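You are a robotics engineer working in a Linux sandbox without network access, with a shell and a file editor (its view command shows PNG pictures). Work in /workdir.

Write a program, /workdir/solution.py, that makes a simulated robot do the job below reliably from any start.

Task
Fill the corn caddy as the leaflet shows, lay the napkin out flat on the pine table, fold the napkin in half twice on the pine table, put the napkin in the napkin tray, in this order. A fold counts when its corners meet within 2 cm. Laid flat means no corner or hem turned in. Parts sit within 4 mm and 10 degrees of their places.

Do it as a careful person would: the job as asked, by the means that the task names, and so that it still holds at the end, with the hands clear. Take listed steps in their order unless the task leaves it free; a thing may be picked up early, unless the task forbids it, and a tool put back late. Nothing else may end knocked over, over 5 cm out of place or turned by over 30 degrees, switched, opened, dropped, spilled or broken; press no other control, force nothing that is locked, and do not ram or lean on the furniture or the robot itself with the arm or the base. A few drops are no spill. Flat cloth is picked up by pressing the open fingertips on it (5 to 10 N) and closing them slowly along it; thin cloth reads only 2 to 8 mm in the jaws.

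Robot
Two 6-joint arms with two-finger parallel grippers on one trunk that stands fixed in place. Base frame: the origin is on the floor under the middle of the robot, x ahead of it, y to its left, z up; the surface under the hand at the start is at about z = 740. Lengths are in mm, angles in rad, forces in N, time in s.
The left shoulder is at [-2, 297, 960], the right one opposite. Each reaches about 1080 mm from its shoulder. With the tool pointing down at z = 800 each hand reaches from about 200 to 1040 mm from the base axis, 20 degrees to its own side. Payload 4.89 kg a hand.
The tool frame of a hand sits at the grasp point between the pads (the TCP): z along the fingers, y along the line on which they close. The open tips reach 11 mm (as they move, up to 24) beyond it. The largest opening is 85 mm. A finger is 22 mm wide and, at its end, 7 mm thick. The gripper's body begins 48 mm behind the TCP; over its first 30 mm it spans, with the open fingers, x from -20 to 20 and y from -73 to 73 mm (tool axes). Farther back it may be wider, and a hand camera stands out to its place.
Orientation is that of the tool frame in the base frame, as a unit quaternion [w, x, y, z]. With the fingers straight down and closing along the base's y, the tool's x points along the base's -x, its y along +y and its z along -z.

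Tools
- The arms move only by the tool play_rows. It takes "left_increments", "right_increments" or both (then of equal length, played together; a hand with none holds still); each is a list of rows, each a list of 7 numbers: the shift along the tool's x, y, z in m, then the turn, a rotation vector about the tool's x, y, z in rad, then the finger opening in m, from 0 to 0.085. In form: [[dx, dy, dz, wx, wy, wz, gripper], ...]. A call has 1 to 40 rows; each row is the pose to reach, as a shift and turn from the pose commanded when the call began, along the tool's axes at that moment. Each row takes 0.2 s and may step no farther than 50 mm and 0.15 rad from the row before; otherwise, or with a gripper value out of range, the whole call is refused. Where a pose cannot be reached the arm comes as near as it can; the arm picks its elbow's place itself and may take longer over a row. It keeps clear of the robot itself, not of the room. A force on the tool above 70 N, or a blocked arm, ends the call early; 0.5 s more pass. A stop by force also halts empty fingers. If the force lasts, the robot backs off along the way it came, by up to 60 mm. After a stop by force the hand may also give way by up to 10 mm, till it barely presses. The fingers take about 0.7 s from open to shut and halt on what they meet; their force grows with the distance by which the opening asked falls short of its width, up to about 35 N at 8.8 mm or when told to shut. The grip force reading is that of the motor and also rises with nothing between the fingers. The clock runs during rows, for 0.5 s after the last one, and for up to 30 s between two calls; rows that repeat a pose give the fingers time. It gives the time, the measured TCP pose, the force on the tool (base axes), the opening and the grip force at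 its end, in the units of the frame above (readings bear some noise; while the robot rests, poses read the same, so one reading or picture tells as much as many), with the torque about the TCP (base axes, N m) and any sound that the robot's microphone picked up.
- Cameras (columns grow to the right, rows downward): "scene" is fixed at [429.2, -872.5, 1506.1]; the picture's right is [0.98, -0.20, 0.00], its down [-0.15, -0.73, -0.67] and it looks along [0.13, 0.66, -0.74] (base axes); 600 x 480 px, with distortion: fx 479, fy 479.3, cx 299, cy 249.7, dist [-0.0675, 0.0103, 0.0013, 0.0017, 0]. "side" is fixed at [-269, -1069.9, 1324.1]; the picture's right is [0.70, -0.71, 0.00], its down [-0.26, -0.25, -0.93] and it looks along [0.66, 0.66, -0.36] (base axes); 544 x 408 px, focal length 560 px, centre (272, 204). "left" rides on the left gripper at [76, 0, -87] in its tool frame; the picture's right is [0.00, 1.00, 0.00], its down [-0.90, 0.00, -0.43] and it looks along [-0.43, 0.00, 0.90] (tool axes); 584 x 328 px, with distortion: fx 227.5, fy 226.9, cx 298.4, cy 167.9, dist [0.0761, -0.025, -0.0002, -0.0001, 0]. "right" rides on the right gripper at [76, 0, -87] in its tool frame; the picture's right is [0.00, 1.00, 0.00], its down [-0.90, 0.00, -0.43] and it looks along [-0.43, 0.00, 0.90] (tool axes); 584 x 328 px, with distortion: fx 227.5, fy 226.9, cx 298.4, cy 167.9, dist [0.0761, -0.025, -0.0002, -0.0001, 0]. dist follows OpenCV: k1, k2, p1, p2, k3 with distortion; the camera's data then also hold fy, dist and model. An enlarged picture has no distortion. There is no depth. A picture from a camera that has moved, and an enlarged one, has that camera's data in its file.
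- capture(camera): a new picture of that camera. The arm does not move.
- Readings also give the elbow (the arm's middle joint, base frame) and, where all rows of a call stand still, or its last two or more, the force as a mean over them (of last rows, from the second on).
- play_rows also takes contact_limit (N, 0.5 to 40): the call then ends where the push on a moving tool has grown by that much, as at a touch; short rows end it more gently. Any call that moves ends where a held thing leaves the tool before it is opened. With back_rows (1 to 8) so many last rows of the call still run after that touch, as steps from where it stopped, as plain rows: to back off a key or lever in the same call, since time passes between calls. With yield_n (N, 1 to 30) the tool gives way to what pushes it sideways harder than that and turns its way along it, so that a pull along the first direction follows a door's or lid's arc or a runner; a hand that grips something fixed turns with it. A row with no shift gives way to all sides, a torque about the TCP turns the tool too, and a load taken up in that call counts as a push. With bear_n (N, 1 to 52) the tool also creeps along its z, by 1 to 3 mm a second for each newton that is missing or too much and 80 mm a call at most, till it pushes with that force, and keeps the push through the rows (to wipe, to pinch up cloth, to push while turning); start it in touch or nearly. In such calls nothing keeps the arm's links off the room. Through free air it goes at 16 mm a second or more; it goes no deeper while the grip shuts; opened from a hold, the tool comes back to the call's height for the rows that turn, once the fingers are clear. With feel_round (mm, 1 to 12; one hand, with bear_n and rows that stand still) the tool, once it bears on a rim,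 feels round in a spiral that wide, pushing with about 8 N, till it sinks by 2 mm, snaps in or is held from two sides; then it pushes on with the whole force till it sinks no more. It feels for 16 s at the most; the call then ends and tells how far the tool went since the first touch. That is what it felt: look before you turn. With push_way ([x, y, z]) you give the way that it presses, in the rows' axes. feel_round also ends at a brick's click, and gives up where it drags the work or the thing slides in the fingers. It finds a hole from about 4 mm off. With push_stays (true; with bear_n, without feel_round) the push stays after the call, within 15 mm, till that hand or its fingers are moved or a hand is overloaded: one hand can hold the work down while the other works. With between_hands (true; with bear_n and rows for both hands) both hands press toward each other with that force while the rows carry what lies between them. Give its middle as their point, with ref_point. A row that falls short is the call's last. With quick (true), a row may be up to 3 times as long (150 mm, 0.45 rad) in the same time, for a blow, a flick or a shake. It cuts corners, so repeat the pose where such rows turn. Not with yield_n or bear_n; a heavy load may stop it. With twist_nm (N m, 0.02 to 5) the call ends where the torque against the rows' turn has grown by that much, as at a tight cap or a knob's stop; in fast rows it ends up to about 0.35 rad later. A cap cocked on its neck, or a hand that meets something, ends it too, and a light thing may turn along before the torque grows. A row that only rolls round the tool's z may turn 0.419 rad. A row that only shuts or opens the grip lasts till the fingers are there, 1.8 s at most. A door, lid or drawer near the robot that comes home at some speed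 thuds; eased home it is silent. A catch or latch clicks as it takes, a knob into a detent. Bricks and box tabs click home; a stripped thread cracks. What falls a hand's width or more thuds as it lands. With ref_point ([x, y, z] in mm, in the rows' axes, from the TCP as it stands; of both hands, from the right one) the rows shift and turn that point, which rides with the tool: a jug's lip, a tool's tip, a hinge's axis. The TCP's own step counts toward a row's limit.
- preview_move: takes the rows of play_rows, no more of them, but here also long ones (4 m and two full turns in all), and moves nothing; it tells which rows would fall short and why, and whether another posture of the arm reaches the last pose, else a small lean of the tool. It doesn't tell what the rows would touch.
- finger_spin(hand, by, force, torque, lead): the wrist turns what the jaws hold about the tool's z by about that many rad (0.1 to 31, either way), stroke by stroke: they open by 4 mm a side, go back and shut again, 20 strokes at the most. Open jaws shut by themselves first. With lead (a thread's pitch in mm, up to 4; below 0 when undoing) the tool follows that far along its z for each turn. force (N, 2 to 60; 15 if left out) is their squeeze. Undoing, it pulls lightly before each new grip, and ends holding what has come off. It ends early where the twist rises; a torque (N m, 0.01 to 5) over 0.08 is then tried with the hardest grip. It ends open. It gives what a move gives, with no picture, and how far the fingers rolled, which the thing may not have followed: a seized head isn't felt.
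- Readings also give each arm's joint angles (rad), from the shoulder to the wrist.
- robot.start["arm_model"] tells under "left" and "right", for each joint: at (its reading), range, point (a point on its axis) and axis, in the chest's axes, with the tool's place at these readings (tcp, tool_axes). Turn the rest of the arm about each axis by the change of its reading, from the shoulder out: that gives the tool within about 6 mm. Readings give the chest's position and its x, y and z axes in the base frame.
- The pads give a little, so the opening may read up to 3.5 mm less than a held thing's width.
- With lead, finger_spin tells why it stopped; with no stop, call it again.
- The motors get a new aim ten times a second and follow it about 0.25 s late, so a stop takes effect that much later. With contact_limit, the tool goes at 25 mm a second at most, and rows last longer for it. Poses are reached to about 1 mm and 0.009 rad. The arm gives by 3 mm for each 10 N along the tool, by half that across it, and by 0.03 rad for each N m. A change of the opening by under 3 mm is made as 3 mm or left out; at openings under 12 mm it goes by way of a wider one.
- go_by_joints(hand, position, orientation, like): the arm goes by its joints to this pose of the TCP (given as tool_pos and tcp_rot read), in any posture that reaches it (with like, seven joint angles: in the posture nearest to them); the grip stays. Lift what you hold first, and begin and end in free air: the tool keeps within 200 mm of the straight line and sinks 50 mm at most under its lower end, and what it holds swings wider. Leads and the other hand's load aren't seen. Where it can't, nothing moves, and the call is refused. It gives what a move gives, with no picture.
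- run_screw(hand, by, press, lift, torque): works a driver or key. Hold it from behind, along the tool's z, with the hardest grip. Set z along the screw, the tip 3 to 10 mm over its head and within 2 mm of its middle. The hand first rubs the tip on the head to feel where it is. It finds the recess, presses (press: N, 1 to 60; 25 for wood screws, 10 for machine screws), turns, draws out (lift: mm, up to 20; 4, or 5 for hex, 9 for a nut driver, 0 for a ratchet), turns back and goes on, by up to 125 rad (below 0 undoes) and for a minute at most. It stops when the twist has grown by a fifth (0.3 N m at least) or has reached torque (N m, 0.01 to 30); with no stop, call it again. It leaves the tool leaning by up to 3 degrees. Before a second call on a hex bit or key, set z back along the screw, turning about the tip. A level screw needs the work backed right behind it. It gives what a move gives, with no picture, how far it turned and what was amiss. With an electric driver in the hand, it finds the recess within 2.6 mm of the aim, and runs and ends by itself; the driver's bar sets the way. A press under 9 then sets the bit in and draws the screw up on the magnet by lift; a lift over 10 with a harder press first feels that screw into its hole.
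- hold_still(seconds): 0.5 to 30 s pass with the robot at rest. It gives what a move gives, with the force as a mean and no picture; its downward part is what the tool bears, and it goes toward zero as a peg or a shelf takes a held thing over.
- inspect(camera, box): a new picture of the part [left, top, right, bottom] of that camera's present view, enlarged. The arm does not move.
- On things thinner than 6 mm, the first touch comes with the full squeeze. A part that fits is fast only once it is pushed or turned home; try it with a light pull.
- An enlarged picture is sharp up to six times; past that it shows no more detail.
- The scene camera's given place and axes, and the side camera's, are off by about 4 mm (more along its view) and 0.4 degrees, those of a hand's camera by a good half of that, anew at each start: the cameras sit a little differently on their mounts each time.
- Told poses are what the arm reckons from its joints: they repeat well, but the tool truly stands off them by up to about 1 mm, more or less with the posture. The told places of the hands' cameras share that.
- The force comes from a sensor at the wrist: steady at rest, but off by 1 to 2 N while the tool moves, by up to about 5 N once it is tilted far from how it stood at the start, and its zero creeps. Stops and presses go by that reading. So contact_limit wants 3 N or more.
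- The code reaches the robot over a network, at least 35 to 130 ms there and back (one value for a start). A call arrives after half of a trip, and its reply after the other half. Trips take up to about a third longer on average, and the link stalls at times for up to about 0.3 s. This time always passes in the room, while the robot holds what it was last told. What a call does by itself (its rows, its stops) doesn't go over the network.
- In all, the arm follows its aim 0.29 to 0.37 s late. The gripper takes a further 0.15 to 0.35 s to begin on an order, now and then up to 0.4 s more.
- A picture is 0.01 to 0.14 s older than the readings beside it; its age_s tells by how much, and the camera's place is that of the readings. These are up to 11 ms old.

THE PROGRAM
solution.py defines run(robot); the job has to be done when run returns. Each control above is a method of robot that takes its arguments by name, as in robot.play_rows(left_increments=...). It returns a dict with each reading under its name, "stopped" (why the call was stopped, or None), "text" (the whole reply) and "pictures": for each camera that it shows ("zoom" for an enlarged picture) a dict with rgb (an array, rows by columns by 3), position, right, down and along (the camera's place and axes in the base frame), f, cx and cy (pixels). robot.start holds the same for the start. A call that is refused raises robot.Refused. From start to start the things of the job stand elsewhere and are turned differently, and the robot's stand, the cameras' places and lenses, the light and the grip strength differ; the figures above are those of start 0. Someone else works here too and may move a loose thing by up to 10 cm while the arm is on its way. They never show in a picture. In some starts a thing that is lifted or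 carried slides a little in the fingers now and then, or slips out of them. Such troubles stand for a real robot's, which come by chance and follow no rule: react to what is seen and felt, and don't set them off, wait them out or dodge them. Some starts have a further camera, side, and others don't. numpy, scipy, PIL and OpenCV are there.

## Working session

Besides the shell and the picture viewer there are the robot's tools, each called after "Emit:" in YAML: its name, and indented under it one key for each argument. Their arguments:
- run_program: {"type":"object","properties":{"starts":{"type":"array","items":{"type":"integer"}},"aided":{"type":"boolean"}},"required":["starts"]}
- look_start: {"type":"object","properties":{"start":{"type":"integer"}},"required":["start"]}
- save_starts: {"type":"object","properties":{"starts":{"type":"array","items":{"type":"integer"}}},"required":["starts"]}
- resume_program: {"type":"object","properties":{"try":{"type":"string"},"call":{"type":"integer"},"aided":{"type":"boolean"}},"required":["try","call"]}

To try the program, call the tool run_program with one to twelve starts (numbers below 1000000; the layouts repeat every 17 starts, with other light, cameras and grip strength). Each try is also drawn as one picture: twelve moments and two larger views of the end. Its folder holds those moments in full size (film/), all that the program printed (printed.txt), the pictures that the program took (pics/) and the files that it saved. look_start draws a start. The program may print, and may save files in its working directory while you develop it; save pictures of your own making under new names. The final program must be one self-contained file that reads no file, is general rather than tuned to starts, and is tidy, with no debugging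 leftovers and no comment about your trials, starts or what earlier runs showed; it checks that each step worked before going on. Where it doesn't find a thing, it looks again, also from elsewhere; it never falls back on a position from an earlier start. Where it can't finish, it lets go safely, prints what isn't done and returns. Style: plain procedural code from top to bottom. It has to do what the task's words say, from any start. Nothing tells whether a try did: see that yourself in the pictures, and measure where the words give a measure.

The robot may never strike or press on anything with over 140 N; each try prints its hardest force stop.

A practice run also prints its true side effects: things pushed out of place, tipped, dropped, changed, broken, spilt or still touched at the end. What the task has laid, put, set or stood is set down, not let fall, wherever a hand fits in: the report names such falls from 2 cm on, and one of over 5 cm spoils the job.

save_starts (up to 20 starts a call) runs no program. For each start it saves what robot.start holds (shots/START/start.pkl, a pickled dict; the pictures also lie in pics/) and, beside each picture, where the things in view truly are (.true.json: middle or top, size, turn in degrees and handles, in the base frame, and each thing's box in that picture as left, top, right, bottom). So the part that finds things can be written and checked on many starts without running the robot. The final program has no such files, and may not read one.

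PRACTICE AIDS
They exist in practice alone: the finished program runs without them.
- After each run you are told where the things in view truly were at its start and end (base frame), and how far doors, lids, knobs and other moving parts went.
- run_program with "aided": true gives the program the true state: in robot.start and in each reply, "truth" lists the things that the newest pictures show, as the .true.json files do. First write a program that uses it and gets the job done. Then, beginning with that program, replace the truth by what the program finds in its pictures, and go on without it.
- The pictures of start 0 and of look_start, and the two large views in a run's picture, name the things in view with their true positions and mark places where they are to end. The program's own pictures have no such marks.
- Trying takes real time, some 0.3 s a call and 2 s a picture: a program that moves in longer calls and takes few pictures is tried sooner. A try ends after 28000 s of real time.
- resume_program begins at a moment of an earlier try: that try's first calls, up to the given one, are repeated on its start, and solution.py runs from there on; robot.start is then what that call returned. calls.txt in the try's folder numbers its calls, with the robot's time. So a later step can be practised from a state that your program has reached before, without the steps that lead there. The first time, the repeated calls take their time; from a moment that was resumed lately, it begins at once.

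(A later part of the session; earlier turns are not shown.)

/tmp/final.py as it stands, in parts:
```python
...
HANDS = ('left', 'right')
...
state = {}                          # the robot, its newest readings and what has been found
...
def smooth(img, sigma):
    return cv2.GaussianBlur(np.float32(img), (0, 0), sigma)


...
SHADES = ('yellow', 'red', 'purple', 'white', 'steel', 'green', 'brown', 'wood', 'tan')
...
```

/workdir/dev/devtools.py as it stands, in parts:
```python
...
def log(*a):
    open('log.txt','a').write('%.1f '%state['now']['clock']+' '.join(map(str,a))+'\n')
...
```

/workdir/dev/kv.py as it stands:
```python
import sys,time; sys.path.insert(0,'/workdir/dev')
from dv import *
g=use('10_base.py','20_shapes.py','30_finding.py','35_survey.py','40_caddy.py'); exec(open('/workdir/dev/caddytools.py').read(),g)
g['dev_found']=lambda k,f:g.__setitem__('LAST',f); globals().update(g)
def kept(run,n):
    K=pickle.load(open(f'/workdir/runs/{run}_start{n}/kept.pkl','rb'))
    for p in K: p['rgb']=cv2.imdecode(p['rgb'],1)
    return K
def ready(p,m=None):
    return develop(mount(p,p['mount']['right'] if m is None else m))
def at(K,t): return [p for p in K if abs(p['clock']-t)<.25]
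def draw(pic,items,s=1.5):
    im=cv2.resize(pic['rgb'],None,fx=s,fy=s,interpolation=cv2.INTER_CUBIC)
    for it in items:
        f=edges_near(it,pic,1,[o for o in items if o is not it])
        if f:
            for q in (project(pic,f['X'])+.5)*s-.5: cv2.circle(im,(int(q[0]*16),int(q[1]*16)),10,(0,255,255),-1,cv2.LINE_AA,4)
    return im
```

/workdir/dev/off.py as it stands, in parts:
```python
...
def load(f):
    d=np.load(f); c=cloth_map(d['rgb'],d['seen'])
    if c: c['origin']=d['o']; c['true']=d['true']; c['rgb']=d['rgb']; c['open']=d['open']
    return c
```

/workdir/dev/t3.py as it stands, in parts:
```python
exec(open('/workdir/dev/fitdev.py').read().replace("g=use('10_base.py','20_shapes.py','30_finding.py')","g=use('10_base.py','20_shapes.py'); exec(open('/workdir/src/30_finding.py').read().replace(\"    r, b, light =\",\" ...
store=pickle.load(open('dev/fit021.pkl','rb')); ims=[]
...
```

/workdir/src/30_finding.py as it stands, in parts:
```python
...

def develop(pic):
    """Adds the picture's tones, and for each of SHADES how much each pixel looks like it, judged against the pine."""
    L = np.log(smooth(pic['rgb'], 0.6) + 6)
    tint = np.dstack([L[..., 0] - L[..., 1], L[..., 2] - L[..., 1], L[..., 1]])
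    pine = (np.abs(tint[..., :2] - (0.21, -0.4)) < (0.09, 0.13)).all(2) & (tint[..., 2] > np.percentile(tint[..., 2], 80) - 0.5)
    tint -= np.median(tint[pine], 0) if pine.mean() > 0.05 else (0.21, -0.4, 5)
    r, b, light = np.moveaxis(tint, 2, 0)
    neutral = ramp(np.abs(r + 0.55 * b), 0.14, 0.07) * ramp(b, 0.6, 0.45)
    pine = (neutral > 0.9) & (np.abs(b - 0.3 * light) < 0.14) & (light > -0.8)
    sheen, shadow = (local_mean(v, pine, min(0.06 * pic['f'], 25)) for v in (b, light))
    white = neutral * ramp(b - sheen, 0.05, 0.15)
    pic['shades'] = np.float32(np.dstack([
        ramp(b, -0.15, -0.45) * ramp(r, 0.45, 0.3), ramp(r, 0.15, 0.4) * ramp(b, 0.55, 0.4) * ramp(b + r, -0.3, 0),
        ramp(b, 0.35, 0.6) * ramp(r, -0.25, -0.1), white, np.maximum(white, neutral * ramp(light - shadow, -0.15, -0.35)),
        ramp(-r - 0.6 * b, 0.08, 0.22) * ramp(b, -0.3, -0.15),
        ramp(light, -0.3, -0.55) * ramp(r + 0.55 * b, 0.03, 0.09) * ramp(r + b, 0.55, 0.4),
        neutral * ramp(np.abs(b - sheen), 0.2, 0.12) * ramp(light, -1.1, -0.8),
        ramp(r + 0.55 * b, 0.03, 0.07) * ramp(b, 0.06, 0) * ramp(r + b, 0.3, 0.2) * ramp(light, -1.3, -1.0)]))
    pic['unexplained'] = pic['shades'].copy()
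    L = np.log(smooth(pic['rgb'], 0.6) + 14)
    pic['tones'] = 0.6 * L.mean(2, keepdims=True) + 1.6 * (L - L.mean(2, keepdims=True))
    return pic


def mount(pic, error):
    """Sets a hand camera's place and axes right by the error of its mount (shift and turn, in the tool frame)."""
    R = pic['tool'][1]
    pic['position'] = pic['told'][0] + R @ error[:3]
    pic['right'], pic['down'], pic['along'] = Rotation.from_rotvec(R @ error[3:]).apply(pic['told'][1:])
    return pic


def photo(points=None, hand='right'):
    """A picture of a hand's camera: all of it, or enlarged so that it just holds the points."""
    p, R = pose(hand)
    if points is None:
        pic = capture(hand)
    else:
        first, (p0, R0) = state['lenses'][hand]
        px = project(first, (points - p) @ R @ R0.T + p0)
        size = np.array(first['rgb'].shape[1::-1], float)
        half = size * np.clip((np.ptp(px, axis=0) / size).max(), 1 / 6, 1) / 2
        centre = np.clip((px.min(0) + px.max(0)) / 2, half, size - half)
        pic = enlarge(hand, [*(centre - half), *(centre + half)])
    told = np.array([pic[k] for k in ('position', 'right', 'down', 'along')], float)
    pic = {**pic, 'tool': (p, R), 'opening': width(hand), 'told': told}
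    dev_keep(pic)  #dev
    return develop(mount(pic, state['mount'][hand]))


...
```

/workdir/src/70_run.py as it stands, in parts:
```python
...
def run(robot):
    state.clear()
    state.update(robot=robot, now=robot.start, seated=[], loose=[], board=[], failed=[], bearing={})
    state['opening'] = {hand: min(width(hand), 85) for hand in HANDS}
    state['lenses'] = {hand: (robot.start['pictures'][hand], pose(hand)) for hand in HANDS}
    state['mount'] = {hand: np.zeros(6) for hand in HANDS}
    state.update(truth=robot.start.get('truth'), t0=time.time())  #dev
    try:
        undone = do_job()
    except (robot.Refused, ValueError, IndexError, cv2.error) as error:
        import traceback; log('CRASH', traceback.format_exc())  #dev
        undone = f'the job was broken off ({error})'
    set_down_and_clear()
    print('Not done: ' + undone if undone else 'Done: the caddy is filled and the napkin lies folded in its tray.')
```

```bash
cd /workdir && cat > dev/wb.py <<'EOF'
import sys,glob; sys.path.insert(0,'/workdir/dev')
from kv import *
def tints(rgb):
    L = np.log(smooth(rgb, 0.6) + 6)
    return np.dstack([L[..., 0] - L[..., 1], L[..., 2] - L[..., 1], L[..., 1]])
def est(rgb):
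    t=tints(rgb); br=t[...,2]>np.percentile(t[...,2],80)-0.5
    m=br&(t[...,0]>0.0)&(t[...,1]<-0.12)
    return np.median(t[m],0), m.mean()
def own(rgb,c):
    t=tints(rgb); m=(np.abs(t[...,:2]-c[:2])<(0.09,0.13)).all(2)&(t[...,2]>np.percentile(t[...,2],80)-0.5)
    return (np.median(t[m],0) if m.mean()>0.05 else np.full(3,np.nan))
if __name__=='__main__':
  for d in sorted(glob.glob('runs/060_start*')):
    n=int(d.split('start')[1])
    import os
    pics=sorted(glob.glob(d+'/pics/*'))
    K=kept('060',n)
    ks=[p for p in K if 'tool' in p]
    e,f=est(ks[0]['rgb'])
    o=np.array([own(p['rgb'],e) for p in ks[:120:2]])
    o0=np.array([own(p['rgb'],np.array([.21,-.4])) for p in ks[:120:2]])
    print(n,e.round(2),round(f,2),'own',np.nanpercentile(o[:,:2],[5,50,95],axis=0).round(2).T.tolist(),np.isnan(o[:,0]).sum(),'old',np.isnan(o0[:,0]).sum(),np.nanmax(np.abs(o-o0),0).round(3), [os.path.basename(p) for p in pics[:2]])
EOF
python3 dev/wb.py; ls shots/0 shots/0/pics; cat src/50_cloth.py
```

```text
52 [ 0.35 -0.45  5.13] 0.72 own [[0.35, 0.37, 0.39], [-0.5, -0.46, -0.43]] 0 old 43 [0.102 0.194 0.349] ['000_left.json', '000_left.png']
54 [ 0.17 -0.35  5.11] 0.69 own [[0.16, 0.18, 0.23], [-0.41, -0.36, -0.32]] 0 old 2 [0.019 0.041 0.127] ['000_left.json', '000_left.png']
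55 [ 0.22 -0.42  4.97] 0.7 own [[0.21, 0.22, 0.26], [-0.47, -0.43, -0.4]] 2 old 1 [0.011 0.018 0.039] ['000_left.json', '000_left.png']
56 [ 0.17 -0.34  5.18] 0.69 own [[0.16, 0.18, 0.21], [-0.39, -0.34, -0.31]] 0 old 1 [0.031 0.042 0.127] ['000_left.json', '000_left.png']
58 [ 0.2  -0.41  4.91] 0.7 own [[0.18, 0.21, 0.24], [-0.46, -0.41, -0.37]] 0 old 0 [0.001 0.005 0.03 ] ['000_left.json', '000_left.png']
60 [ 0.19 -0.4   5.18] 0.7 own [[0.18, 0.2, 0.22], [-0.46, -0.42, -0.38]] 1 old 1 [0.007 0.009 0.049] ['000_left.json', '000_left.png']
61 [ 0.19 -0.39  5.16] 0.7 own [[0.18, 0.2, 0.24], [-0.45, -0.4, -0.35]] 0 old 1 [0.009 0.017 0.084] ['000_left.json', '000_left.png']
62 [ 0.21 -0.4   5.15] 0.63 own [[0.19, 0.21, 0.24], [-0.45, -0.4, -0.36]] 1 old 1 [0.004 0.003 0.029] ['000_left.json', '000_left.png']
64 [ 0.14 -0.34  5.21] 0.67 own [[0.12, 0.15, 0.18], [-0.4, -0.35, -0.31]] 0 old 1 [0.116 0.074 0.318] ['000_left.json', '000_left.png']
65 [ 0.2  -0.4   4.76] 0.68 own [[0.18, 0.2, 0.24], [-0.46, -0.39, -0.36]] 2 old 2 [0.026 0.056 0.179] ['000_left.json', '000_left.png']
66 [ 0.19 -0.37  5.19] 0.7 own [[0.18, 0.2, 0.24], [-0.43, -0.38, -0.33]] 0 old 1 [0.027 0.038 0.075] ['000_left.json', '000_left.png']
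67 [ 0.26 -0.41  5.11] 0.7 own [[0.25, 0.27, 0.3], [-0.48, -0.41, -0.38]] 0 old 0 [0.047 0.073 0.574] ['000_left.json', '000_left.png']
shots/0:
pics
start.pkl

shots/0/pics:
000_left.json
000_left.png
000_left.true.json
000_right.json
000_right.png
000_right.true.json
000_scene.json
000_scene.png
000_scene.true.json
000_side.json
000_side.png
000_side.true.json


# ---------------------------------------------------------------- seeing the napkin

SIDE = 355.0                        # the napkin's side
CHECK = SIDE / 24                   # one square of its pattern


def cloth_map(rgb, seen, in_tray=False):
    """Finds the red and white napkin in a top map: its mask, red squares, outline and the run of its weave."""
    L = np.log(smooth(rgb, 1.2) + 4)
    bg, rg = L[..., 2] - L[..., 1], L[..., 0] - L[..., 1]
    lit = seen & (L[..., 0] > np.percentile(L[..., 0][seen], 70) - 0.6)
    wood = lit & (bg < np.percentile(bg[lit], 45))
    tint = bg + 1.3 * rg
    tint -= np.median(tint[wood])
    red = seen & (tint > 0.6) & (cv2.morphologyEx(tint, cv2.MORPH_TOPHAT, np.ones((25, 25))) > 0.5)
    peaks = red & (tint == cv2.dilate(tint, disc(7)))
    labels = cv2.connectedComponents(np.uint8(grow(red, 17)))[1]
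    votes = np.bincount(labels[peaks], minlength=2)
    if votes.max() < 8:
        return None
    red &= labels == votes.argmax()
    level = np.median(tint[peaks & red])
    bright = L[..., 0] > local_mean(L[..., 0], red, 15) - 0.5
    sure = seen & grow(red, 24) & bright & (tint > 0.24 * level)
    sure = cv2.morphologyEx(np.uint8(sure), cv2.MORPH_OPEN, disc(2)) > 0
    inner = ndimage.binary_fill_holes(~grow(~grow(sure, 10), 11))
    bare = seen & ~grow(sure, 14) & (np.abs(tint) < 0.2) & bright
    hi, lo = local_mean(bg, sure & ~red, 14), local_mean(bg, bare, 14)
    pale = seen & grow(sure, 17) & bright & (bg > (hi + lo) / 2) & (bg > lo + 0.06)
    sheen = (bg < np.median(bg[sure]) - 0.13) & (tint < 0.4 * level) & in_tray
    mask = ndimage.binary_fill_holes((pale | inner | (sure & (tint > 0.4 * level))) & ~sheen)
    n, labels, stats, _ = cv2.connectedComponentsWithStats(cv2.morphologyEx(np.uint8(mask), cv2.MORPH_OPEN, disc(3)))
    if n < 2:
        return None
    mask = np.uint8(labels == 1 + stats[1:, 4].argmax())
    inside = ~grow(mask == 0, 2)
    shade = np.exp(-rg)
    gy, gx = np.gradient(smooth((shade - local_mean(shade, inside, 15)) * inside, 3.5))
    saddle = (np.gradient(gx, axis=1) - np.gradient(gy, axis=0) + 2j * np.gradient(gx, axis=0)) * ~grow(mask == 0, 7)
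    return {'mask': mask, 'red': (tint > 0.62 * level) & (mask > 0), 'outline': outline_of(mask),
            'weave': saddle * saddle / (np.abs(saddle) + 1e-9), 'share': mask.sum() / SIDE ** 2,
            'middle': np.array(ndimage.center_of_mass(mask))[::-1], 'cut': (grow(mask, 3) & ~seen).any(),
            'light': np.log(smooth(rgb[..., 0], 0.6) + 4), 'tint': tint / level}


def outline_of(mask):
    """The outline at even steps of 2 mm, with the inside on its left."""
    P = max(cv2.findContours(mask, cv2.RETR_EXTERNAL, cv2.CHAIN_APPROX_NONE)[0], key=len)[:, 0].astype(float)
    if cv2.contourArea(P.astype(np.float32), True) < 0:
        P = P[::-1]
    P = ndimage.gaussian_filter1d(np.vstack([P, P[:1]]), 1.0, axis=0, mode='wrap')
    along = np.r_[0, np.cumsum(dist(P[1:], P[:-1]))]
    at = np.arange(0, along[-1], 2.0)
    return np.c_[np.interp(at, along, P[:, 0]), np.interp(at, along, P[:, 1])]


def hems(cloth):
    """Straight stretches of the outline that run with the weave, best first: (score, one end, other end, fit)."""
    P = cloth['outline']
    along = np.roll(P, -6, 0) - np.roll(P, 6, 0)
    along /= np.linalg.norm(along, axis=1, keepdims=True) + 1e-9
    band = P[:, None] + np.arange(8, 24, 3)[None, :, None] * left_of(along)[:, None]
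    weave = ndimage.gaussian_filter1d(sample(cloth['weave'], band).sum(1), 6, mode='wrap')
    skew = np.degrees(np.abs(np.angle(weave * np.exp(-4j * np.arctan2(along[:, 1], along[:, 0]))))) / 4
    good = np.clip((17 - skew) / 8, -1, 1)
    ends = {int(dist(P, v).argmin()) for v in cv2.approxPolyDP(P.astype(np.float32)[:, None], 3, True)[:, 0]}
    found = []
    for i in ends:
        for j in ends:
            length, run = dist(P[i], P[j]), np.arange(i, j + (j < i) * len(P) + 1) % len(P)
            if length < 120 or 2 * len(run) > min(1.13 * length, SIDE + 25):
                continue
            if (along[run[6:-6]] @ unit(P[j] - P[i])).min() > 0.72:
                fit = good[run[5:-5]].mean()
                found.append((2 * len(run) * fit, P[i], P[j], fit))
    return sorted(found, key=lambda hem: -hem[0])


def tips(cloth):
    """The pointed places of the outline and how pointed they are."""
    round_ = disc(35).astype(np.float32)
    sharp = 1 - sample(cv2.filter2D(np.float32(cloth['mask']), -1, round_ / round_.sum()), cloth['outline'])
    peak = (sharp == ndimage.maximum_filter1d(sharp, 27, mode='wrap')) & (sharp > 0.55)
    return cloth['outline'][peak], sharp[peak]


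def red_grid(cloth):
    """The red squares that hang together as one grid: their columns and rows, and their middles."""
    core = cv2.erode(np.uint8(cloth['red']), np.ones((3, 3)))
    _, _, stats, middles = cv2.connectedComponentsWithStats(core, connectivity=4)
    middles = middles[1:][(stats[1:, 4] > 12) & (stats[1:, 4] < 400)]
    if len(middles) < 9:
        return np.zeros((1, 2), int), np.zeros((1, 2))
    u = towards(np.degrees(np.angle(cloth['weave'].sum())) / 4) * 2 * CHECK
    first = int(dist(middles, middles.mean(0)).argmin())
    found, used, todo = {(0, 0): middles[first]}, {first}, [((0, 0), np.array([u, left_of(u)]))]
    for key, steps in todo:
        for axis, sign in ((0, 1), (0, -1), (1, 1), (1, -1)):
            beside = (key[0] + sign * (axis == 0), key[1] + sign * (axis == 1))
            off = dist(middles, found[key] + sign * steps[axis])
            k = int(off.argmin())
            if beside not in found and k not in used and off[k] <= 9:
                new = steps.copy()
                new[axis] = (steps[axis] + sign * (middles[k] - found[key])) / 2
                found[beside] = middles[k]
                used.add(k)
                todo.append((beside, new))
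    keys = np.array(list(found))
    return keys - keys.min(0), np.array(list(found.values()))


def on_cloth(known, seen, wanted):
    """Where the cloth's own points `wanted` lie, going by the nearby points `known` that are `seen`."""
    places = []
    for point in np.reshape(wanted, (-1, 2)):
        r = dist(known, point)
        weight = np.exp((r.min() - r) / 22)[:, None]
        places.append(np.linalg.lstsq(np.c_[np.ones(len(r)), known - point] * weight, seen * weight, rcond=None)[0][0])
    return np.array(places)


def top_layer(cloth, folds=0, red_corner=None, across=(0, 1)):
    """The uppermost layer of a napkin folded so many times, going by its squares; None if they don't all show.

    Gives its rim side by side, anticlockwise from the side that faces `across`, and how far the whole napkin stands out
    beyond each point of it (below 0 where cloth is missing). One corner of a layer is red: knowing which tells it
    from those beneath.
    """
    keys, seen = red_grid(cloth)
    extent = keys.max(0) + 1
    count = np.array([[12, 12], [6, 12], [6, 6]][folds])[np.argsort(np.argsort(extent))]
    if (np.abs(extent - count) > (folds > 0)).any():
        return None
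    to_checks = np.linalg.lstsq(np.c_[seen, np.ones(len(seen))], 2.0 * keys, rcond=None)[0]
    centring = count - 0.5 - np.percentile(cloth['outline'] @ to_checks[:2] + to_checks[2], [12, 88], axis=0).mean(0)
    odd = np.round(centring) % 2 if red_corner is None else 1.0 * (red_corner @ to_checks[:2] > 0)
    known, size = (2 * (keys + np.round((centring - odd) / 2)) + odd + 0.5) * CHECK, 2 * count * CHECK
    whole = ((known > CHECK) & (known < size - CHECK)).all(1)
    if whole.sum() < 0.9 * (count - 1).prod():
        return None
    s = np.linspace(0, 1, 25)
    edge = np.vstack([np.c_[s, 0 * s], np.c_[0 * s + 1, s], np.c_[s[::-1], 0 * s + 1], np.c_[0 * s, s[::-1]]])
    rim = on_cloth(known[whole], seen[whole], edge * size).reshape(4, -1, 2)
    rim = np.roll(rim, -np.argmax(rim[:, 12] @ across), 0)
    depth = cv2.distanceTransform(cloth['mask'], cv2.DIST_L2, 5) - cv2.distanceTransform(1 - cloth['mask'], cv2.DIST_L2, 5)
    drawn = cv2.fillPoly(np.ones_like(cloth['mask']), [np.int32(np.round(rim.reshape(-1, 2)))], 0)
    return {'rim': rim + cloth['origin'], 'excess': sample(depth, rim), 'red_corner': np.sign(to_checks[:2] @ (2 * odd - 1)),
            'beyond': sample(cv2.distanceTransform(drawn, cv2.DIST_L2, 5), cloth['outline']).max()}


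def dog_eared(cloth, layer, end):
    """Whether the layer's corner at this end (0 or -1) of its first side is turned in.

    Then a dark edge crosses the corner square, or the layer beneath shows along the hem with its other colours.
    """
    rim, corner = layer['rim'], layer['rim'][0, end] - cloth['origin']
    sides = CHECK * unit((rim[[0, 3], [3, -4]] if end == 0 else rim[[0, 1], [-4, 3]]) - rim[0, end])
    inward = np.linspace(0.25, 0.8, 12)[:, None]
    across = np.linspace(-0.7, 0.7, 9) * np.minimum(inward - 0.15, 0.85 - inward)
    points = corner + np.dstack([inward + across, inward - across]) @ sides
    light = ndimage.map_coordinates(cloth['light'], points.T[::-1], order=1).mean(0)
    dip = np.minimum(np.maximum.accumulate(light), np.maximum.accumulate(light[::-1])[::-1]) - light
    outer, inner = [sample(cloth['tint'], corner + np.c_[np.arange(0.6, 3), [depth] * 3] @ sides) for depth in (0.6, 2.5)]
    state['ear'] = dip.max(), np.abs(outer - inner).mean()  #dev
    return dip.max() > 0.07 or np.abs(outer - inner).mean() > 0.16


def box_of(cloth):
    """The corners of the four straight sides that fit the outline."""
    P = cloth['outline']
    box = cv2.boxPoints(cv2.minAreaRect(P.astype(np.float32))).astype(float)
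    normals, offsets = [], []
    for a, b in zip(box, np.roll(box, -1, 0)):
        along, off = (P - a) @ unit(b - a), np.abs((P - a) @ left_of(unit(b - a)))
        side = P[(along > 15) & (along < dist(a, b) - 15) & (off < 35)]
        line = cv2.fitLine(np.float32(side if len(side) > 8 else [a, b]), cv2.DIST_HUBER, 0, 0.01, 0.01).ravel()
        normals.append(left_of(line[:2]))
        offsets.append(left_of(line[:2]) @ line[2:])
    return np.array([np.linalg.lstsq(np.array([normals[k - 1], normals[k]]), [offsets[k - 1], offsets[k]], rcond=None)[0]
                     for k in range(4)])
```

```bash
cd /workdir && grep -n "photo(" src/60_napkin.py && cp -r src dev/src_v9 && python3 - <<'EOF'
import re
p='src/30_finding.py'; s=open(p).read()
old=s[s.index("def develop(pic):"):s.index("    r, b, light = np.moveaxis")]
new='''def tint_of(pic):
    """For each pixel its red and its blue against its green, and that green, all as logarithms."""
    L = np.log(smooth(pic['rgb'], 0.6) + 6)
    return np.dstack([L[..., 0] - L[..., 1], L[..., 2] - L[..., 1], L[..., 1]])


def pine_tint(tint, about=(0.21, -0.4, 5), play=(0.3, 0.3)):
    """The tint that the table has in a picture, given what it is about."""
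    pine = (np.abs(tint[..., :2] - about[:2]) < play).all(2) & (tint[..., 2] > np.percentile(tint[..., 2], 80) - 0.5)
    return np.median(tint[pine], 0) if pine.mean() > 0.05 else about


def develop(pic, hand='right'):
    """Adds the picture's tones, and for each of SHADES how much each pixel looks like it, judged against the pine."""
    tint = tint_of(pic)
    tint -= pine_tint(tint, state['pine'][hand], (0.09, 0.13))
'''
s=s.replace(old,new).replace("return develop(mount(pic, state['mount'][hand]))","return develop(mount(pic, state['mount'][hand]), hand)")
open(p,'w').write(s)
p='src/70_run.py'; s=open(p).read()
s=s.replace("    state['mount'] = {hand: np.zeros(6) for hand in HANDS}\n","    state['mount'] = {hand: np.zeros(6) for hand in HANDS}\n    state['pine'] = {hand: pine_tint(tint_of(robot.start['pictures'][hand])) for hand in HANDS}\n")
open(p,'w').write(s)
EOF
cat > dev/wb2.py <<'EOF'
import sys,glob; sys.path.insert(0,'/workdir/dev')
from kv import *
for n in range(37):
    s=pickle.load(open(f'shots/{n}/start.pkl','rb'))
    out=[]
    for h in ('right','left'):
        t=tint_of(s['pictures'][h]); a=np.array(pine_tint(t)); b=np.array(pine_tint(t,a,(0.09,0.13)))
        out+= [a.round(2), (b-a).round(2)]
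    print(n,*out)
from PIL import Image
for d in sorted(glob.glob('runs/060_start*')):
    print(d,[np.round(pine_tint(tint_of({'rgb':np.array(Image.open(f'{d}/pics/000_{h}.png').convert('RGB'))})),2) for h in ('right','left')])
EOF
python3 dev/wb2.py
```

```text
29:    tray = find_base('tray', [photo(None, 'left')], spot, 330)
34:        before, tray = tray['p'], find_base('tray', [photo(square_round(tray['p'], 165), 'left')], tray['p'], 330)
72:    rgb, seen, origin = top_map(photo(square_round(at, 100 + back), hand), at, 300, z)
0 [ 0.19 -0.36  4.95] [ 0. -0.  0.] [ 0.26 -0.37  5.08] [ 0.   -0.01 -0.01]
1 [ 0.15 -0.31  5.07] [ 0. -0. -0.] [ 0.21 -0.34  4.95] [ 0.   -0.01 -0.  ]
2 [ 0.25 -0.41  5.04] [ 0. -0.  0.] [ 0.2  -0.38  4.94] [ 0.   -0.01 -0.01]
3 [ 0.2  -0.41  5.17] [ 0.   -0.01  0.  ] [ 0.18 -0.4   5.04] [ 0.   -0.01 -0.  ]
4 [ 0.16 -0.38  5.27] [ 0.   -0.01  0.  ] [ 0.19 -0.38  5.17] [ 0.   -0.01  0.  ]
5 [ 0.21 -0.41  5.05] [ 0. -0.  0.] [ 0.18 -0.35  5.05] [ 0.   -0.01 -0.  ]
6 [ 0.19 -0.4   5.18] [ 0.   -0.01  0.  ] [ 0.22 -0.41  4.98] [ 0.   -0.01 -0.01]
7 [ 0.16 -0.39  5.03] [ 0. -0.  0.] [ 0.17 -0.38  4.96] [ 0.   -0.01  0.01]
8 [ 0.2  -0.39  5.12] [ 0. -0.  0.] [ 0.21 -0.39  5.14] [ 0.   -0.01  0.  ]
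9 [ 0.21 -0.41  5.07] [ 0.   -0.01  0.  ] [ 0.25 -0.41  4.95] [ 0.   -0.02 -0.  ]
10 [ 0.15 -0.36  5.39] [ 0.01 -0.01 -0.01] [ 0.16 -0.35  5.08] [ 0.   -0.01  0.01]
11 [ 0.17 -0.4   5.18] [ 0.   -0.01 -0.  ] [ 0.21 -0.42  5.  ] [ 0.01 -0.02 -0.02]
12 [ 0.21 -0.34  4.99] [ 0. -0.  0.] [ 0.19 -0.32  5.11] [ 0.   -0.01 -0.01]
13 [ 0.18 -0.35  5.29] [ 0.   -0.01 -0.01] [ 0.2  -0.37  5.2 ] [ 0.   -0.01  0.01]
14 [ 0.22 -0.39  4.93] [ 0.   -0.01  0.  ] [ 0.18 -0.36  5.07] [ 0.01 -0.01 -0.02]
15 [ 0.22 -0.43  4.75] [ 0.   -0.01  0.  ] [ 0.2  -0.39  4.91] [ 0.   -0.01 -0.  ]
16 [ 0.23 -0.41  5.12] [ 0. -0.  0.] [ 0.22 -0.4   5.04] [ 0.   -0.01  0.  ]
17 [ 0.22 -0.42  5.18] [ 0.   -0.01  0.  ] [ 0.19 -0.38  5.26] [ 0.   -0.01  0.01]
18 [ 0.2  -0.39  5.08] [ 0. -0.  0.] [ 0.2  -0.39  5.01] [ 0.   -0.01 -0.01]
19 [ 0.21 -0.4   4.98] [ 0. -0.  0.] [ 0.17 -0.36  4.96] [ 0.   -0.01 -0.02]
20 [ 0.18 -0.37  5.15] [ 0. -0.  0.] [ 0.2  -0.37  5.04] [ 0.   -0.01  0.  ]
21 [ 0.23 -0.43  5.2 ] [ 0.   -0.01 -0.01] [ 0.21 -0.42  4.85] [ 0.   -0.01  0.  ]
22 [ 0.2  -0.42  5.11] [ 0. -0.  0.] [ 0.2  -0.37  4.92] [ 0.   -0.01 -0.  ]
23 [ 0.23 -0.39  4.96] [ 0.   -0.    0.01] [ 0.18 -0.35  4.87] [ 0.   -0.01 -0.02]
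24 [ 0.07 -0.34  5.4 ] [ 0. -0.  0.] [ 0.19 -0.42  5.07] [ 0.   -0.01  0.  ]
25 [ 0.22 -0.43  5.02] [ 0.   -0.01  0.  ] [ 0.22 -0.41  5.06] [ 0.   -0.01  0.  ]
26 [ 0.18 -0.32  5.2 ] [ 0. -0.  0.] [ 0.18 -0.32  5.13] [ 0.   -0.01 -0.01]
27 [ 0.2  -0.38  5.25] [ 0.   -0.01  0.  ] [ 0.24 -0.36  5.01] [ 0.   -0.02 -0.  ]
28 [ 0.21 -0.41  5.1 ] [ 0.01 -0.03 -0.01] [ 0.21 -0.42  4.75] [ 0.   -0.01 -0.01]
29 [ 0.2  -0.39  5.03] [ 0. -0.  0.] [ 0.23 -0.36  4.9 ] [ 0.   -0.01 -0.  ]
30 [ 0.17 -0.36  5.26] [ 0.   -0.01  0.  ] [ 0.22 -0.42  5.1 ] [ 0.   -0.01  0.01]
31 [ 0.23 -0.42  4.96] [ 0.   -0.01 -0.  ] [ 0.2  -0.38  4.93] [ 0.   -0.01 -0.01]
32 [ 0.18 -0.37  5.2 ] [ 0. -0.  0.] [ 0.23 -0.39  5.2 ] [ 0.01 -0.02 -0.03]
33 [ 0.16 -0.38  5.08] [ 0. -0.  0.] [ 0.2  -0.4   4.98] [ 0.   -0.02 -0.  ]
34 [ 0.23 -0.41  5.05] [ 0.   -0.01  0.  ] [ 0.19 -0.36  4.95] [ 0.   -0.01  0.  ]
35 [ 0.2  -0.35  5.02] [ 0. -0.  0.] [ 0.17 -0.33  4.94] [ 0. -0. -0.]
36 [ 0.21 -0.39  5.06] [ 0. -0.  0.] [ 0.28 -0.4   4.97] [ 0.   -0.01  0.01]
runs/060_start52 [array([ 0.36, -0.46,  5.13], dtype=float32), array([ 0.18, -0.36,  5.22], dtype=float32)]
runs/060_start54 [array([ 0.18, -0.36,  5.11], dtype=float32), array([ 0.14, -0.35,  4.94], dtype=float32)]
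runs/060_start55 [array([ 0.22, -0.42,  5.03], dtype=float32), array([ 0.16, -0.35,  5.02], dtype=float32)]
runs/060_start56 [array([ 0.17, -0.34,  5.2 ], dtype=float32), array([ 0.16, -0.34,  5.14], dtype=float32)]
runs/060_start58 [array([ 0.2 , -0.41,  4.85], dtype=float32), array([ 0.16, -0.37,  5.  ], dtype=float32)]
runs/060_start60 [array([ 0.2 , -0.42,  5.13], dtype=float32), array([ 0.19, -0.4 ,  5.12], dtype=float32)]
runs/060_start61 [array([ 0.2 , -0.41,  5.06], dtype=float32), array([ 0.21, -0.4 ,  4.9 ], dtype=float32)]
runs/060_start62 [array([ 0.21, -0.41,  5.1 ], dtype=float32), array([ 0.29, -0.44,  4.98], dtype=float32)]
runs/060_start64 [array([ 0.16, -0.37,  5.1 ], dtype=float32), array([ 0.2 , -0.37,  5.13], dtype=float32)]
runs/060_start65 [array([ 0.2 , -0.41,  4.74], dtype=float32), array([ 0.19, -0.4 ,  4.8 ], dtype=float32)]
runs/060_start66 [array([ 0.2 , -0.38,  5.13], dtype=float32), array([ 0.21, -0.35,  5.14], dtype=float32)]
runs/060_start67 [array([ 0.27, -0.43,  5.08], dtype=float32), array([ 0.21, -0.38,  4.92], dtype=float32)]
```

```bash
cd /workdir && ls dev/*.py && cat dev/caddytools.py && head -c 5000 runs/060_start52/printed.txt
```

```text
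dev/base0.py
dev/c1.py
dev/c2.py
dev/c3.py
dev/caddytools.py
dev/cam.py
dev/cloth.py
dev/devtools.py
dev/dry.py
dev/dv.py
dev/e1.py
dev/e10.py
dev/e11.py
dev/e12.py
dev/e13.py
dev/e14.py
dev/e15.py
dev/e16.py
dev/e2.py
dev/e3.py
dev/e4.py
dev/e5.py
dev/e6.py
dev/e7.py
dev/e8.py
dev/e9.py
dev/elbow.py
dev/f1.py
dev/fake.py
dev/fitdev.py
dev/flatview.py
dev/fs.py
dev/fuzz.py
dev/kin.py
dev/kv.py
dev/maps.py
dev/mm.py
dev/mont.py
dev/n1.py
dev/n2.py
dev/names.py
dev/nap0.py
dev/nap_v1.py
dev/nap_v2.py
dev/nap_v3.py
dev/nap_v4.py
dev/nap_v5.py
dev/nap_v6.py
dev/nap_v7.py
dev/nap_v8.py
dev/off.py
dev/p2.py
dev/prim.py
dev/q1.py
dev/r1.py
dev/r2.py
dev/r2b.py
dev/r3.py
dev/seq.py
dev/t.py
dev/t10.py
dev/t11.py
dev/t12.py
dev/t13.py
dev/t14.py
dev/t15.py
dev/t2.py
dev/t3.py
dev/t4.py
dev/t5.py
dev/t6.py
dev/t7.py
dev/t8.py
dev/t9.py
dev/wb.py
dev/wb2.py
import pickle
KIND={'salt shaker':'salt','chili shaker':'chili','lavender shaker':'lavender','butter cup':'cup','butter cup lid':'lid','corn holder':'holder','corn caddy':'caddy','seasoning board':'board'}
def dev_keep(pic):
    state.setdefault('kept',[]).append({**{k:v for k,v in pic.items()},'truth':state.get('truth'),'mount':state['mount'].copy(),'clock':state['now']['clock']})
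def dev_found(kind,found): pass
def true_of(item):
    c=[t for t in state.get('truth') or [] if KIND.get(t['name'])==item['kind']]
    return min(c,key=lambda t:dist(t['centre'],middle(item))) if c else None
def dev_error(item):
    t=true_of(item)
    return '' if not t else 'ERR %s tilt %.0f/%d'%((middle(item)-t['centre']).round(1),np.degrees(np.arccos(min(1,item['R'][2,2]))),t['tilt'])
def dev_check(kind,item):
    t=item and true_of(item)
    if not item or (t and dist(t['centre'],middle(item))>5): log('DETECT',kind,item and (middle(item).round(),round(item['met'],2),round(item['like'],2)),t and t['centre'])
    return item
def dev_save():
    keep=[{k:(cv2.imencode('.png',v)[1] if k=='rgb' else v) for k,v in p.items()} for p in state.get('kept',[])]
    pickle.dump(keep,open('kept.pkl','wb'))
Not done: the caddy lacks: lavender, cup, lid, holder, holder; the napkin was left alone
```

```bash
cd /workdir && cat src/60_napkin.py | sed -n 1,420p
```

```text
# ---------------------------------------------------------------- looking for the tray and the napkin

def aside(hand, z):
    """A pose beside the lane that keeps this hand out of the other one's way."""
    side = 1 if hand == 'left' else -1
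    return at_height(state['lane'] + (-30, side * 310), z), down(-side * 70), 85


def look_down(hand, at, back):
    """Holds a hand's camera high over the table, `back` from `at` towards its own side."""
    side, other, state['bearing'] = 1 if hand == 'left' else -1, HANDS[hand == 'left'], {}
    spot = min(at[0], state['edge'] + 336), min(at[1] + side * (back - 76), 450)
    hurry([{other: aside(other, 1000), hand: (at_height(spot, 1153), down(-side * 90), 85)}, {hand: ()}])


def square_round(centre, half, z=TABLE):
    return at_height(centre, z) + half * np.array([(1, 1, 0), (-1, 1, 0), (-1, -1, 0), (1, -1, 0)])


def footprint(base):
    return SHAPES[base['kind']]['pieces'][0]['half'] * (1, 1, 0) + (5, 5, 0) * np.array(base['kind'] == 'tray')


def tray_near(spot):
    """The tray, once two looks at it agree."""
    look_down('left', spot, 100)
    tray = find_base('tray', [photo(None, 'left')], spot, 330)
    for back in (60, 40, 80):
        if not tray:
            break
        look_down('left', tray['p'], back)
        before, tray = tray['p'], find_base('tray', [photo(square_round(tray['p'], 165), 'left')], tray['p'], 330)
        if tray and dist(before[:2], tray['p'][:2]) < 20:
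            return tray
    return None


def find_tray():
    """Looks for the tray, first where it was last seen, and lays out the lane: the clear strip between it and the caddy."""
    last = [state['tray']['p'][:2]] if 'tray' in state else []
    for spot in last + [state['lane'] + shift for shift in ((-50, 300), (-50, 100), (-50, 480), (100, 300))]:
        tray = tray_near(spot)
        if tray:
            state['tray'] = thing('tray', at_height(tray['p'], TABLE), turned(UP, wrap(heading(tray['R'][:, 0]), 90)))
            low = max(base['p'][1] + np.abs(base['R'][1]) @ footprint(base) for base in (state['caddy'], *state['board']))
            state['lane'][1] = (low + tray['p'][1] - np.abs(tray['R'][1]) @ footprint(tray)) / 2
            dev_tray(tray, low)  #dev
            return True
    return False


def beside(base, points):
    """How far the points lie outside the outline of the caddy, the board or the tray."""
    return (np.abs((points - base['p'][:2]) @ base['R'][:2, :2]) - footprint(base)[:2]).max(-1)


def clearance(points):
    return np.min([beside(base, points) for base in (state['caddy'], state['tray'], *state['board'])], 0)


def room_at(points):
    """How much bare table there is round each of the points."""
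    return np.minimum(points[..., 0] - state['edge'] + 4, clearance(points))


def look_at_napkin(at, back=128, z=TABLE + 2):
    """Maps the napkin from above, with its uppermost layer taken to be at height `z`."""
    hand = HANDS[int(at[1] < state['lane'][1] + 150)]
    look_down(hand, at, back)
    rgb, seen, origin = top_map(photo(square_round(at, 100 + back), hand), at, 300, z)
    cloth = cloth_map(rgb, seen, z > TABLE + 10)
    if cloth:
        cloth['origin'] = origin
    dev_view(rgb, seen, origin, cloth)  #dev
    return cloth


def find_napkin():
    """Looks for the napkin in the lane and then beside it, and once more if it was not all in view."""
    for shift in ((0, 0), (-40, 320), (0, -320), (110, 0), (0, 560)):
        cloth = look_at_napkin(state['lane'] + shift)
        if cloth and cloth['cut']:
            cloth = look_at_napkin(cloth['middle'] + cloth['origin']) or cloth
        if cloth:
            return cloth
    return None


# ---------------------------------------------------------------- holding the napkin

ON_TABLE = TABLE + TIP + 5          # TCP height with the fingertips just above the cloth
PLATFORM = 150                      # the front of the robot's own stand
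OVERHANG = 19                       # so much of the napkin sticks out over the table's edge without drooping
SCOOP, STEEP = 32, 39               # the lean of the fingers when one of them reaches under it, and where there is room for more


def abreast(centre, facing, span, z, opening=None, rows=1, tilt=0):
    """A leg with the fingertips of both hands on a line through `centre` that lies across `facing`.

    The cameras are on the outside. Till the next look a hand may have been given a splay, which points it outwards
    and keeps its wrist off its shoulder, or half a turn, which keeps its last joint off its stop.
    """
    across = towards(facing + 90)
    leg = {'rows': rows}
    for hand, side in zip(HANDS, (1, -1)):
        lean, (spin, splay) = turned([*across, 0], -tilt), state['bearing'].get(hand, (0, 0))
        R = lean @ down(facing - side * 90 + spin, -splay)
        tip = at_height(centre + side * across * span / 2, z - TIP) + 11 * abs(towards(splay)[1]) * lean[:, 2]
        leg[hand] = (tip - TIP * R[:, 2], R, opening)
    return leg


def at_rest(rows=1):
    return {'left': (), 'right': (), 'rows': rows}


def line_of(left, right):
    return (left + right) / 2, wrap(heading(left - right) - 90), dist(left, right)


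def hands_line():
    return line_of(*[(p + TIP * R[:, 2])[:2] for p, R in map(pose, HANDS)])


def hands_for(p, q):
    """The two points as (left, right) for two hands at once, or None where the arms or the fingers have no room for that."""
    options = []
    for left, right in ((p, q), (q, p)):
        facing = line_of(left, right)[1]
        reach = max(dist(left, ARM_AXIS['left']), dist(right, ARM_AXIS['right']))
        wrists = left + 100 * unit((60, 290) - left), right + 100 * unit((60, -290) - right)
        room = min(dist(a, b) for a in (left, wrists[0]) for b in (right, wrists[1]))
        if -93 <= facing <= 112 and reach < 885 and room > 128 and room_at(np.array([p, q])).min() > 13:
            options.append((abs(facing) + reach / 10, left, right))
    return min(options, key=lambda option: option[0])[1:] if options else None


def holding(hand):
    return 0.6 < width(hand) < 20 and state['opening'][hand] == 0


def closing(opening):
    """The openings, row by row, by which the fingers shut slowly."""
    return [*np.linspace(opening, 13, int((opening - 13) / 3.3) + 1), 0, 0, 0]


def false_push(hands):
    """The most that the sensor of one of these free hands reads as an upward push."""
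    log('zero', [state['now'][hand + '_force'] for hand in HANDS])  #dev
    return float(np.clip(max(state['now'][hand + '_force'][2] for hand in hands), 0, 4))


def press_shut(hands, force, resting=()):
    """Presses the open fingertips on the cloth and draws them slowly together; `resting` hands only press."""
    legs = [{**{h: () for h in resting}, **{h: (pose(h)[0] + pose(h)[1][:, 0] * 0.4 * (-1) ** k, None, gap) for h in hands}}
            for k, gap in enumerate(closing(max(state['opening'][h] for h in hands)))]
    if not glide(legs, bear_n=force):
        glide([{h: (pose(h)[0] + UP, None, 0) for h in hands}])


def come_down(left, right, opening, clear=0, tilt=0):
    """Brings the fingertips to just above two points of the cloth, and tells whether they got there."""
    centre, facing, span = line_of(left, right)
    goal = abreast(centre, facing, span, ON_TABLE + clear, rows=2, tilt=tilt)
    way = [abreast(centre, facing, max(span, 240), 900, opening), abreast(centre, facing, span, 840, tilt=tilt)]
    if clearance(np.array([left, right])).min() > 24 + opening / 2:
        hurry(way + [goal])
    elif hurry(way + [abreast(centre, facing, span, 802, tilt=tilt)]):
        glide([goal], contact_limit=15)
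    if not all(dist(pose(h)[0], goal[h][0]) < 8 for h in HANDS): log('SHORT', info())  #dev
    return all(dist(pose(h)[0], goal[h][0]) < 8 for h in HANDS)


def risen(z):
    return {h: (at_height(pose(h)[0], max(pose(h)[0][2], z)),) for h in HANDS}


def rise(z=865):
    hurry([risen(z)])


def pinch(left, right, opening, force, shifts):
    """Pinches the cloth up at two points; a hand that gets or keeps nothing tries again, wider and shifted."""
    if not come_down(left, right, opening):
        return False
    aims, hands = dict(zip(HANDS, (left, right))), HANDS
    for k in range(4):
        if k:
            aims = {h: aims[h] + shift * (h in hands) for h, shift in zip(HANDS, shifts)}
            glide([{h: (at_height(aims[h], ON_TABLE + 14),) for h in hands},
                   {**{h: (None, None, opening + 5 * k) for h in hands}, 'rows': 3},
                   {**{h: (at_height(aims[h], ON_TABLE),) for h in HANDS}, 'rows': 2}])
        press_shut(hands, force + 4 * bool(k))
        log('pinch', k, info())  #dev
        if max(map(width, HANDS)) > 3:
            glide([{**{h: (at_height(aims[h], ON_TABLE + 26),) for h in HANDS}, 'rows': 2}, at_rest(2)])
            log('lifted', info())  #dev
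        hands = [h for h in HANDS if width(h) < 1.1]
        if not hands:
            break
    return all(holding(h) for h in HANDS)


def carry(legs, **options):
    return glide(legs, carrying=True, **options) and all(holding(h) for h in HANDS)


def open_and_rise(opening):
    glide([{**{h: (None, None, opening) for h in HANDS}, 'rows': 3}, at_rest()])
    rise()


def let_slide_out(ahead, tilt, opening=22):
    """Opens the leaning hands off the finger that lies under the cloth, and draws that finger out forwards."""
    lean = np.radians(tilt)
    places = {h: pose(h)[0] + np.r_[-np.cos(lean) * ahead, np.sin(lean)] * opening / 2 for h in HANDS}
    upright = turned([*left_of(ahead), 0], -0.6 * tilt)
    glide([{**{h: (places[h], None, opening) for h in HANDS}, 'rows': 3}, at_rest(),
           {**{h: (places[h] + np.r_[ahead * 0.6 * tilt, 4],) for h in HANDS}, 'rows': 3},
           {h: (places[h] + np.r_[ahead * 0.45 * tilt, 95], upright @ pose(h)[1]) for h in HANDS}])


def lay_down_held():
    """Lays whatever the hands still hold of the napkin down in the lane, and lets go."""
    log('LOST', info())  #dev
    holders, lane = [h for h in HANDS if holding(h)], state['lane']
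    lifted = any(pose(h)[0][2] > 850 or clearance(pose(h)[0][:2]) < 10 for h in holders)
    if lifted:
        rise(1000)
    if lifted and len(holders) == 1:
        hand, other = holders[0], HANDS[holders[0] == 'left']
        hurry([{other: aside(other, 1080), hand: (at_height(lane - (130, 0), 1200), down(-90 if hand == 'left' else 90))}])
        glide([{hand: (at_height(lane + (190, 0), 790),)}, {hand: (at_height(lane + (200, 0), ON_TABLE + 2),)}])
    elif lifted:
        span = hands_line()[2]
        glide([abreast(lane - (90, 0), 0, span, 1100), abreast(lane + (150, 0), 0, span, ON_TABLE + 4)])
    elif holders:
        glide([{h: (at_height(pose(h)[0], ON_TABLE + 2),) for h in holders}], contact_limit=6)
    open_and_rise(50)


def slide(left, right, turn, shift, stretch=0):
    """Presses the shut fingertips on two points of the napkin, turns it about the left one and shifts it."""
    _, facing, span = line_of(left, right)
    steps = np.linspace(0, 1, 6 + int(abs(turn) / 12 + dist(shift, 0) / 30))[1:]
    path = np.array([(left + f * shift, left + f * shift - towards(facing + f * turn + 90) * (span + f * stretch))
                     for f in steps])
    legs = [abreast(*line_of(*points), ON_TABLE + 1) for points in path]
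    return bool(hands_for(left, right) and clearance(path).min() > 13 and come_down(left, right, 0, 1) and playable(legs) and
                glide([at_rest(4), *legs, at_rest()], turn=0.148, bear_n=6 + false_push(HANDS)))


def slide_to_edge(outline, left, right, y=None, stretch=0):
    """Slides the napkin till the first side of its outline, given from the left, overhangs the table's edge.

    Unless that side's middle is to go to `y`, it only keeps far enough from the right shoulder to be scooped.
    Gives the new outline.
    """
    turn = wrap(90 - heading(outline[0] - outline[1]))
    moved = (outline - left) @ turned(UP, -turn)[:2, :2] + left
    at = moved[:2].mean(0)
    shift = (state['edge'] - OVERHANG, max(at[1], -72) if y is None else y) - at
    return moved + shift if slide(left, right, turn, shift, stretch) else None


def scoop(y, span, thick=0, slope=SCOOP):
    """The legs that bring one finger of each hand before the table's edge, then under what overhangs, and then shut on that."""
    def lower_tip(x, z, lean, rows, opening=85, asked=85):
        sin, cos = towards(90 - lean)
        short = TIP - reach_of_tips(opening)
        centre = np.array([max(state['edge'] + x + cos * opening / 2 + sin * short, PLATFORM + 116), y])
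        return abreast(centre, 0, span, z + TIP + sin * opening / 2 - cos * short, asked, rows, lean)
    low = TABLE - 37 + thick
    return ([lower_tip(-29, TABLE + 50, 12, 2), lower_tip(-29, TABLE + 25, 12, 1)],
            [lower_tip(-29, low + 25, 19, 2), lower_tip(-12, low, slope, 4), lower_tip(-4, low + 3, slope, 2)],
            [lower_tip(-4, TABLE + 6, slope, 5), lower_tip(-2, TABLE + 7, slope, 1), lower_tip(0, TABLE + 8, slope, 1, 85, 73),
             lower_tip(6, TABLE + 11, slope, 5, 24, 13), lower_tip(7, TABLE + 12, slope, 2, 2, 0)])


def too_cramped(y, span, slope=SCOOP):
    """The hands that have no room for this scoop."""
    before, under, shut = scoop(y, span + 12, 0, slope)
    lifted = {h: (shut[-1][h][0] + (-2, 0, 55), shut[-1][h][1]) for h in HANDS}
    return falling_short([in_lane(150, 950, 300), *before, *under, shut[0], lifted, *shut[-1:] * (slope > SCOOP)])


def splay_to_scoop(y, span):
    """Gives each hand the least splay with which the scoop can be made, and tells whether there is one."""
    state['bearing'] = {hand: (0, 0) for hand in HANDS}
    while sum(splay for _, splay in state['bearing'].values()) <= 42:
        short = too_cramped(y, span)
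        if not short:
            log('splay', state['bearing'])  #dev
            return True
        for hand in short:
            state['bearing'][hand] = (0, state['bearing'][hand][1] + 7)
    state['bearing'] = {}
    return False


def take_by_faces(y, span, thick=0, slope=SCOOP):
    """Scoops the overhanging side up with one finger of each hand and shuts the other one on it from above."""
    before, under, shut = scoop(y, span, thick, slope)
    if hurry([risen(815), *before]) and glide(under):
        peek('under')  #dev
        glide([*shut, at_rest()])
    peek('faces')  #dev
    return all(holding(h) for h in HANDS)


def room_to_scoop():
    return state['edge'] - PLATFORM > 90


# ---------------------------------------------------------------- laying the napkin flat

PATIENCE = 2400                     # seconds after which the napkin is not taken up anew
FLAP = 46                           # pinches stay this far from a hem, so that they crease no corner


def footing(cloth, point, along, opening):
    """The place near `point` where both open fingertips stand on the cloth, clear of everything else."""
    near = point + np.dstack(np.meshgrid(np.arange(-50, 51, 1.5), np.arange(-50, 51, 1.5))).reshape(-1, 2)
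    half = opening / 2
    feet = near[:, None] + [a * along + b * left_of(along) for a in (-8, 0, 8) for b in (-half - 5, -half, 0, half, half + 5)]
    cover = sample(cloth['mask'], feet).mean(1) - (room_at(feet + cloth['origin']).min(1) < 8)
    return near[np.argmax(cover * 120 - dist(near, point))] + cloth['origin']


def choose_hem(cloth, way, sideways, loose):
    """The hands' points at the best hem, its inward direction and whether it is a whole side.

    Preferred are the `loose` side of a fold and the hem that trailed when the napkin was last drawn along `way`.
    """
    best = None
    for score, a, b, straight in hems(cloth) if cloth['share'] > 0.33 else []:
        along = unit(b - a)
        inward = left_of(along)
        favour = 0.2 * abs(inward[1]) if sideways else 0.35 * way * inward[0]
        score *= 1 + favour - 0.6 * inward @ loose + 0.06 * np.random.rand()
        if score > (best[0] if best else 115):
            points = hands_for(footing(cloth, a + 14 * along + FLAP * inward, along, 40),
                               footing(cloth, b - 14 * along + FLAP * inward, along, 40))
            if points:
                best = score, points, inward, dist(a, b) > 305 and straight > 0.9
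    return best and best[1:]


def choose_tips(cloth, way):
    """The hands' points near two tips of a heap that have all the rest on one side, and the way to that rest."""
    points, sharp = tips(cloth)
    best = None
    for i in range(len(points)):
        for j in range(i):
            along = unit(points[i] - points[j])
            inward = left_of(along) * np.sign((cloth['middle'] - points[i]) @ left_of(along))
            behind = ((cloth['outline'] - points[i]) @ inward).min()
            score = sharp[i] + sharp[j] + behind / 200 + way * inward[0] / 8 + np.random.rand() / 12
            if dist(points[i], points[j]) > 140 and (best is None or score > best[0]):
                inset = 36 if dist(points[i], points[j]) > 190 else 20
                pair = hands_for(*[footing(cloth, p + inset * unit(cloth['middle'] - p), along, 44) for p in points[[i, j]]])
                if pair:
                    best = score, pair, inward, False
    return best and best[1:]


def fetch(cloth, loose):
    """Takes the napkin by one hand, from the table or out of the tray, and drapes it along the lane.

    Where a `loose` corner is known to lie that way, only its uppermost layer is pinched, so that the folds fall open.
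    """
    depth = cv2.distanceTransform(cloth['mask'], cv2.DIST_L2, 5)
    spots = np.argwhere(depth > min(30, depth.max() - 1))[:, ::-1]
    places = spots + cloth['origin']
    room = np.clip(np.maximum(room_at(places), -beside(state['tray'], places) - 11), 0, 45)
    place = places[np.argmax(8 * room + dist(spots, cloth['middle']) + spots @ (3 * loose + np.random.randn(2) / 8))]
    hand, other = sorted(HANDS, key=lambda h: dist(place, ARM_AXIS[h]))
    log('FETCH', hand, place.round())  #dev
    hurry([{other: aside(other, 1050), hand: (at_height(place, 950), down(-90 if hand == 'left' else 90), 52)}])
    for opening, force in ((33, 6), (41, 8), (52, 10))[0 if loose.any() else 2:]:
        hurry([{hand: (at_height(place, 805),)}, {hand: (None, None, opening), 'rows': 2}])
        glide([{hand: (at_height(place, ON_TABLE - 4),)}], contact_limit=4)
        press_shut([hand], force)
        glide([{hand: (at_height(place, 805),), 'rows': 3}])
        log('pinch', info())  #dev
        if holding(hand):
            break
    glide([{hand: (at_height(place, 1120),)}], carrying=True)
    lay_down_held()


def in_lane(x, z, span, tilt=0, rows=1):
    """A leg with both hands abreast in the lane, `x` behind the table's edge."""
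    return abreast(np.array([state['edge'] + x, state['lane'][1]]), 0, span, z, None, rows, tilt)


def over_the_edge(span, length):
    """The legs that lower the hanging napkin in front of the table and start it back over the edge, so that its end trails."""
    z = TABLE + TIP + length - 80
    return [in_lane(-25, z, span, -15, 3), in_lane(70, z + 10, span, -15, 3), in_lane(180, z - 15, span, -15, 3)]


def spread(points, inward, whole_side, heap, scooping, layered):
    """Lifts the napkin by two points and drapes it along the lane. Gives the way it was drawn along x, or 0.

    A `layered` napkin is pinched narrowly, which leaves the lower layers out. Without `scooping` under
    the table's edge, a whole near side is drawn back to hang over that edge.
    """
    along = unit(points[0] - points[1])
    way = -1 if whole_side and inward[0] > 0.5 and not scooping and np.random.rand() < 0.8 else 1
    opening, force = (33, 7) if layered else (44, 9) if heap else (40, 9)
    if not pinch(*points, opening, force, (3 * inward - 4 * along, 3 * inward + 4 * along)):
        lay_down_held()
        return 0
    centre, facing, span = hands_line()
    x, top, tilt = (416, 1095, 0) if way < 0 else (-25, 1100 if whole_side else 1185, -15)
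    over = centre + 90 * inward
    over[0] = np.clip(over[0], state['edge'] + 35, state['edge'] + 370)
```

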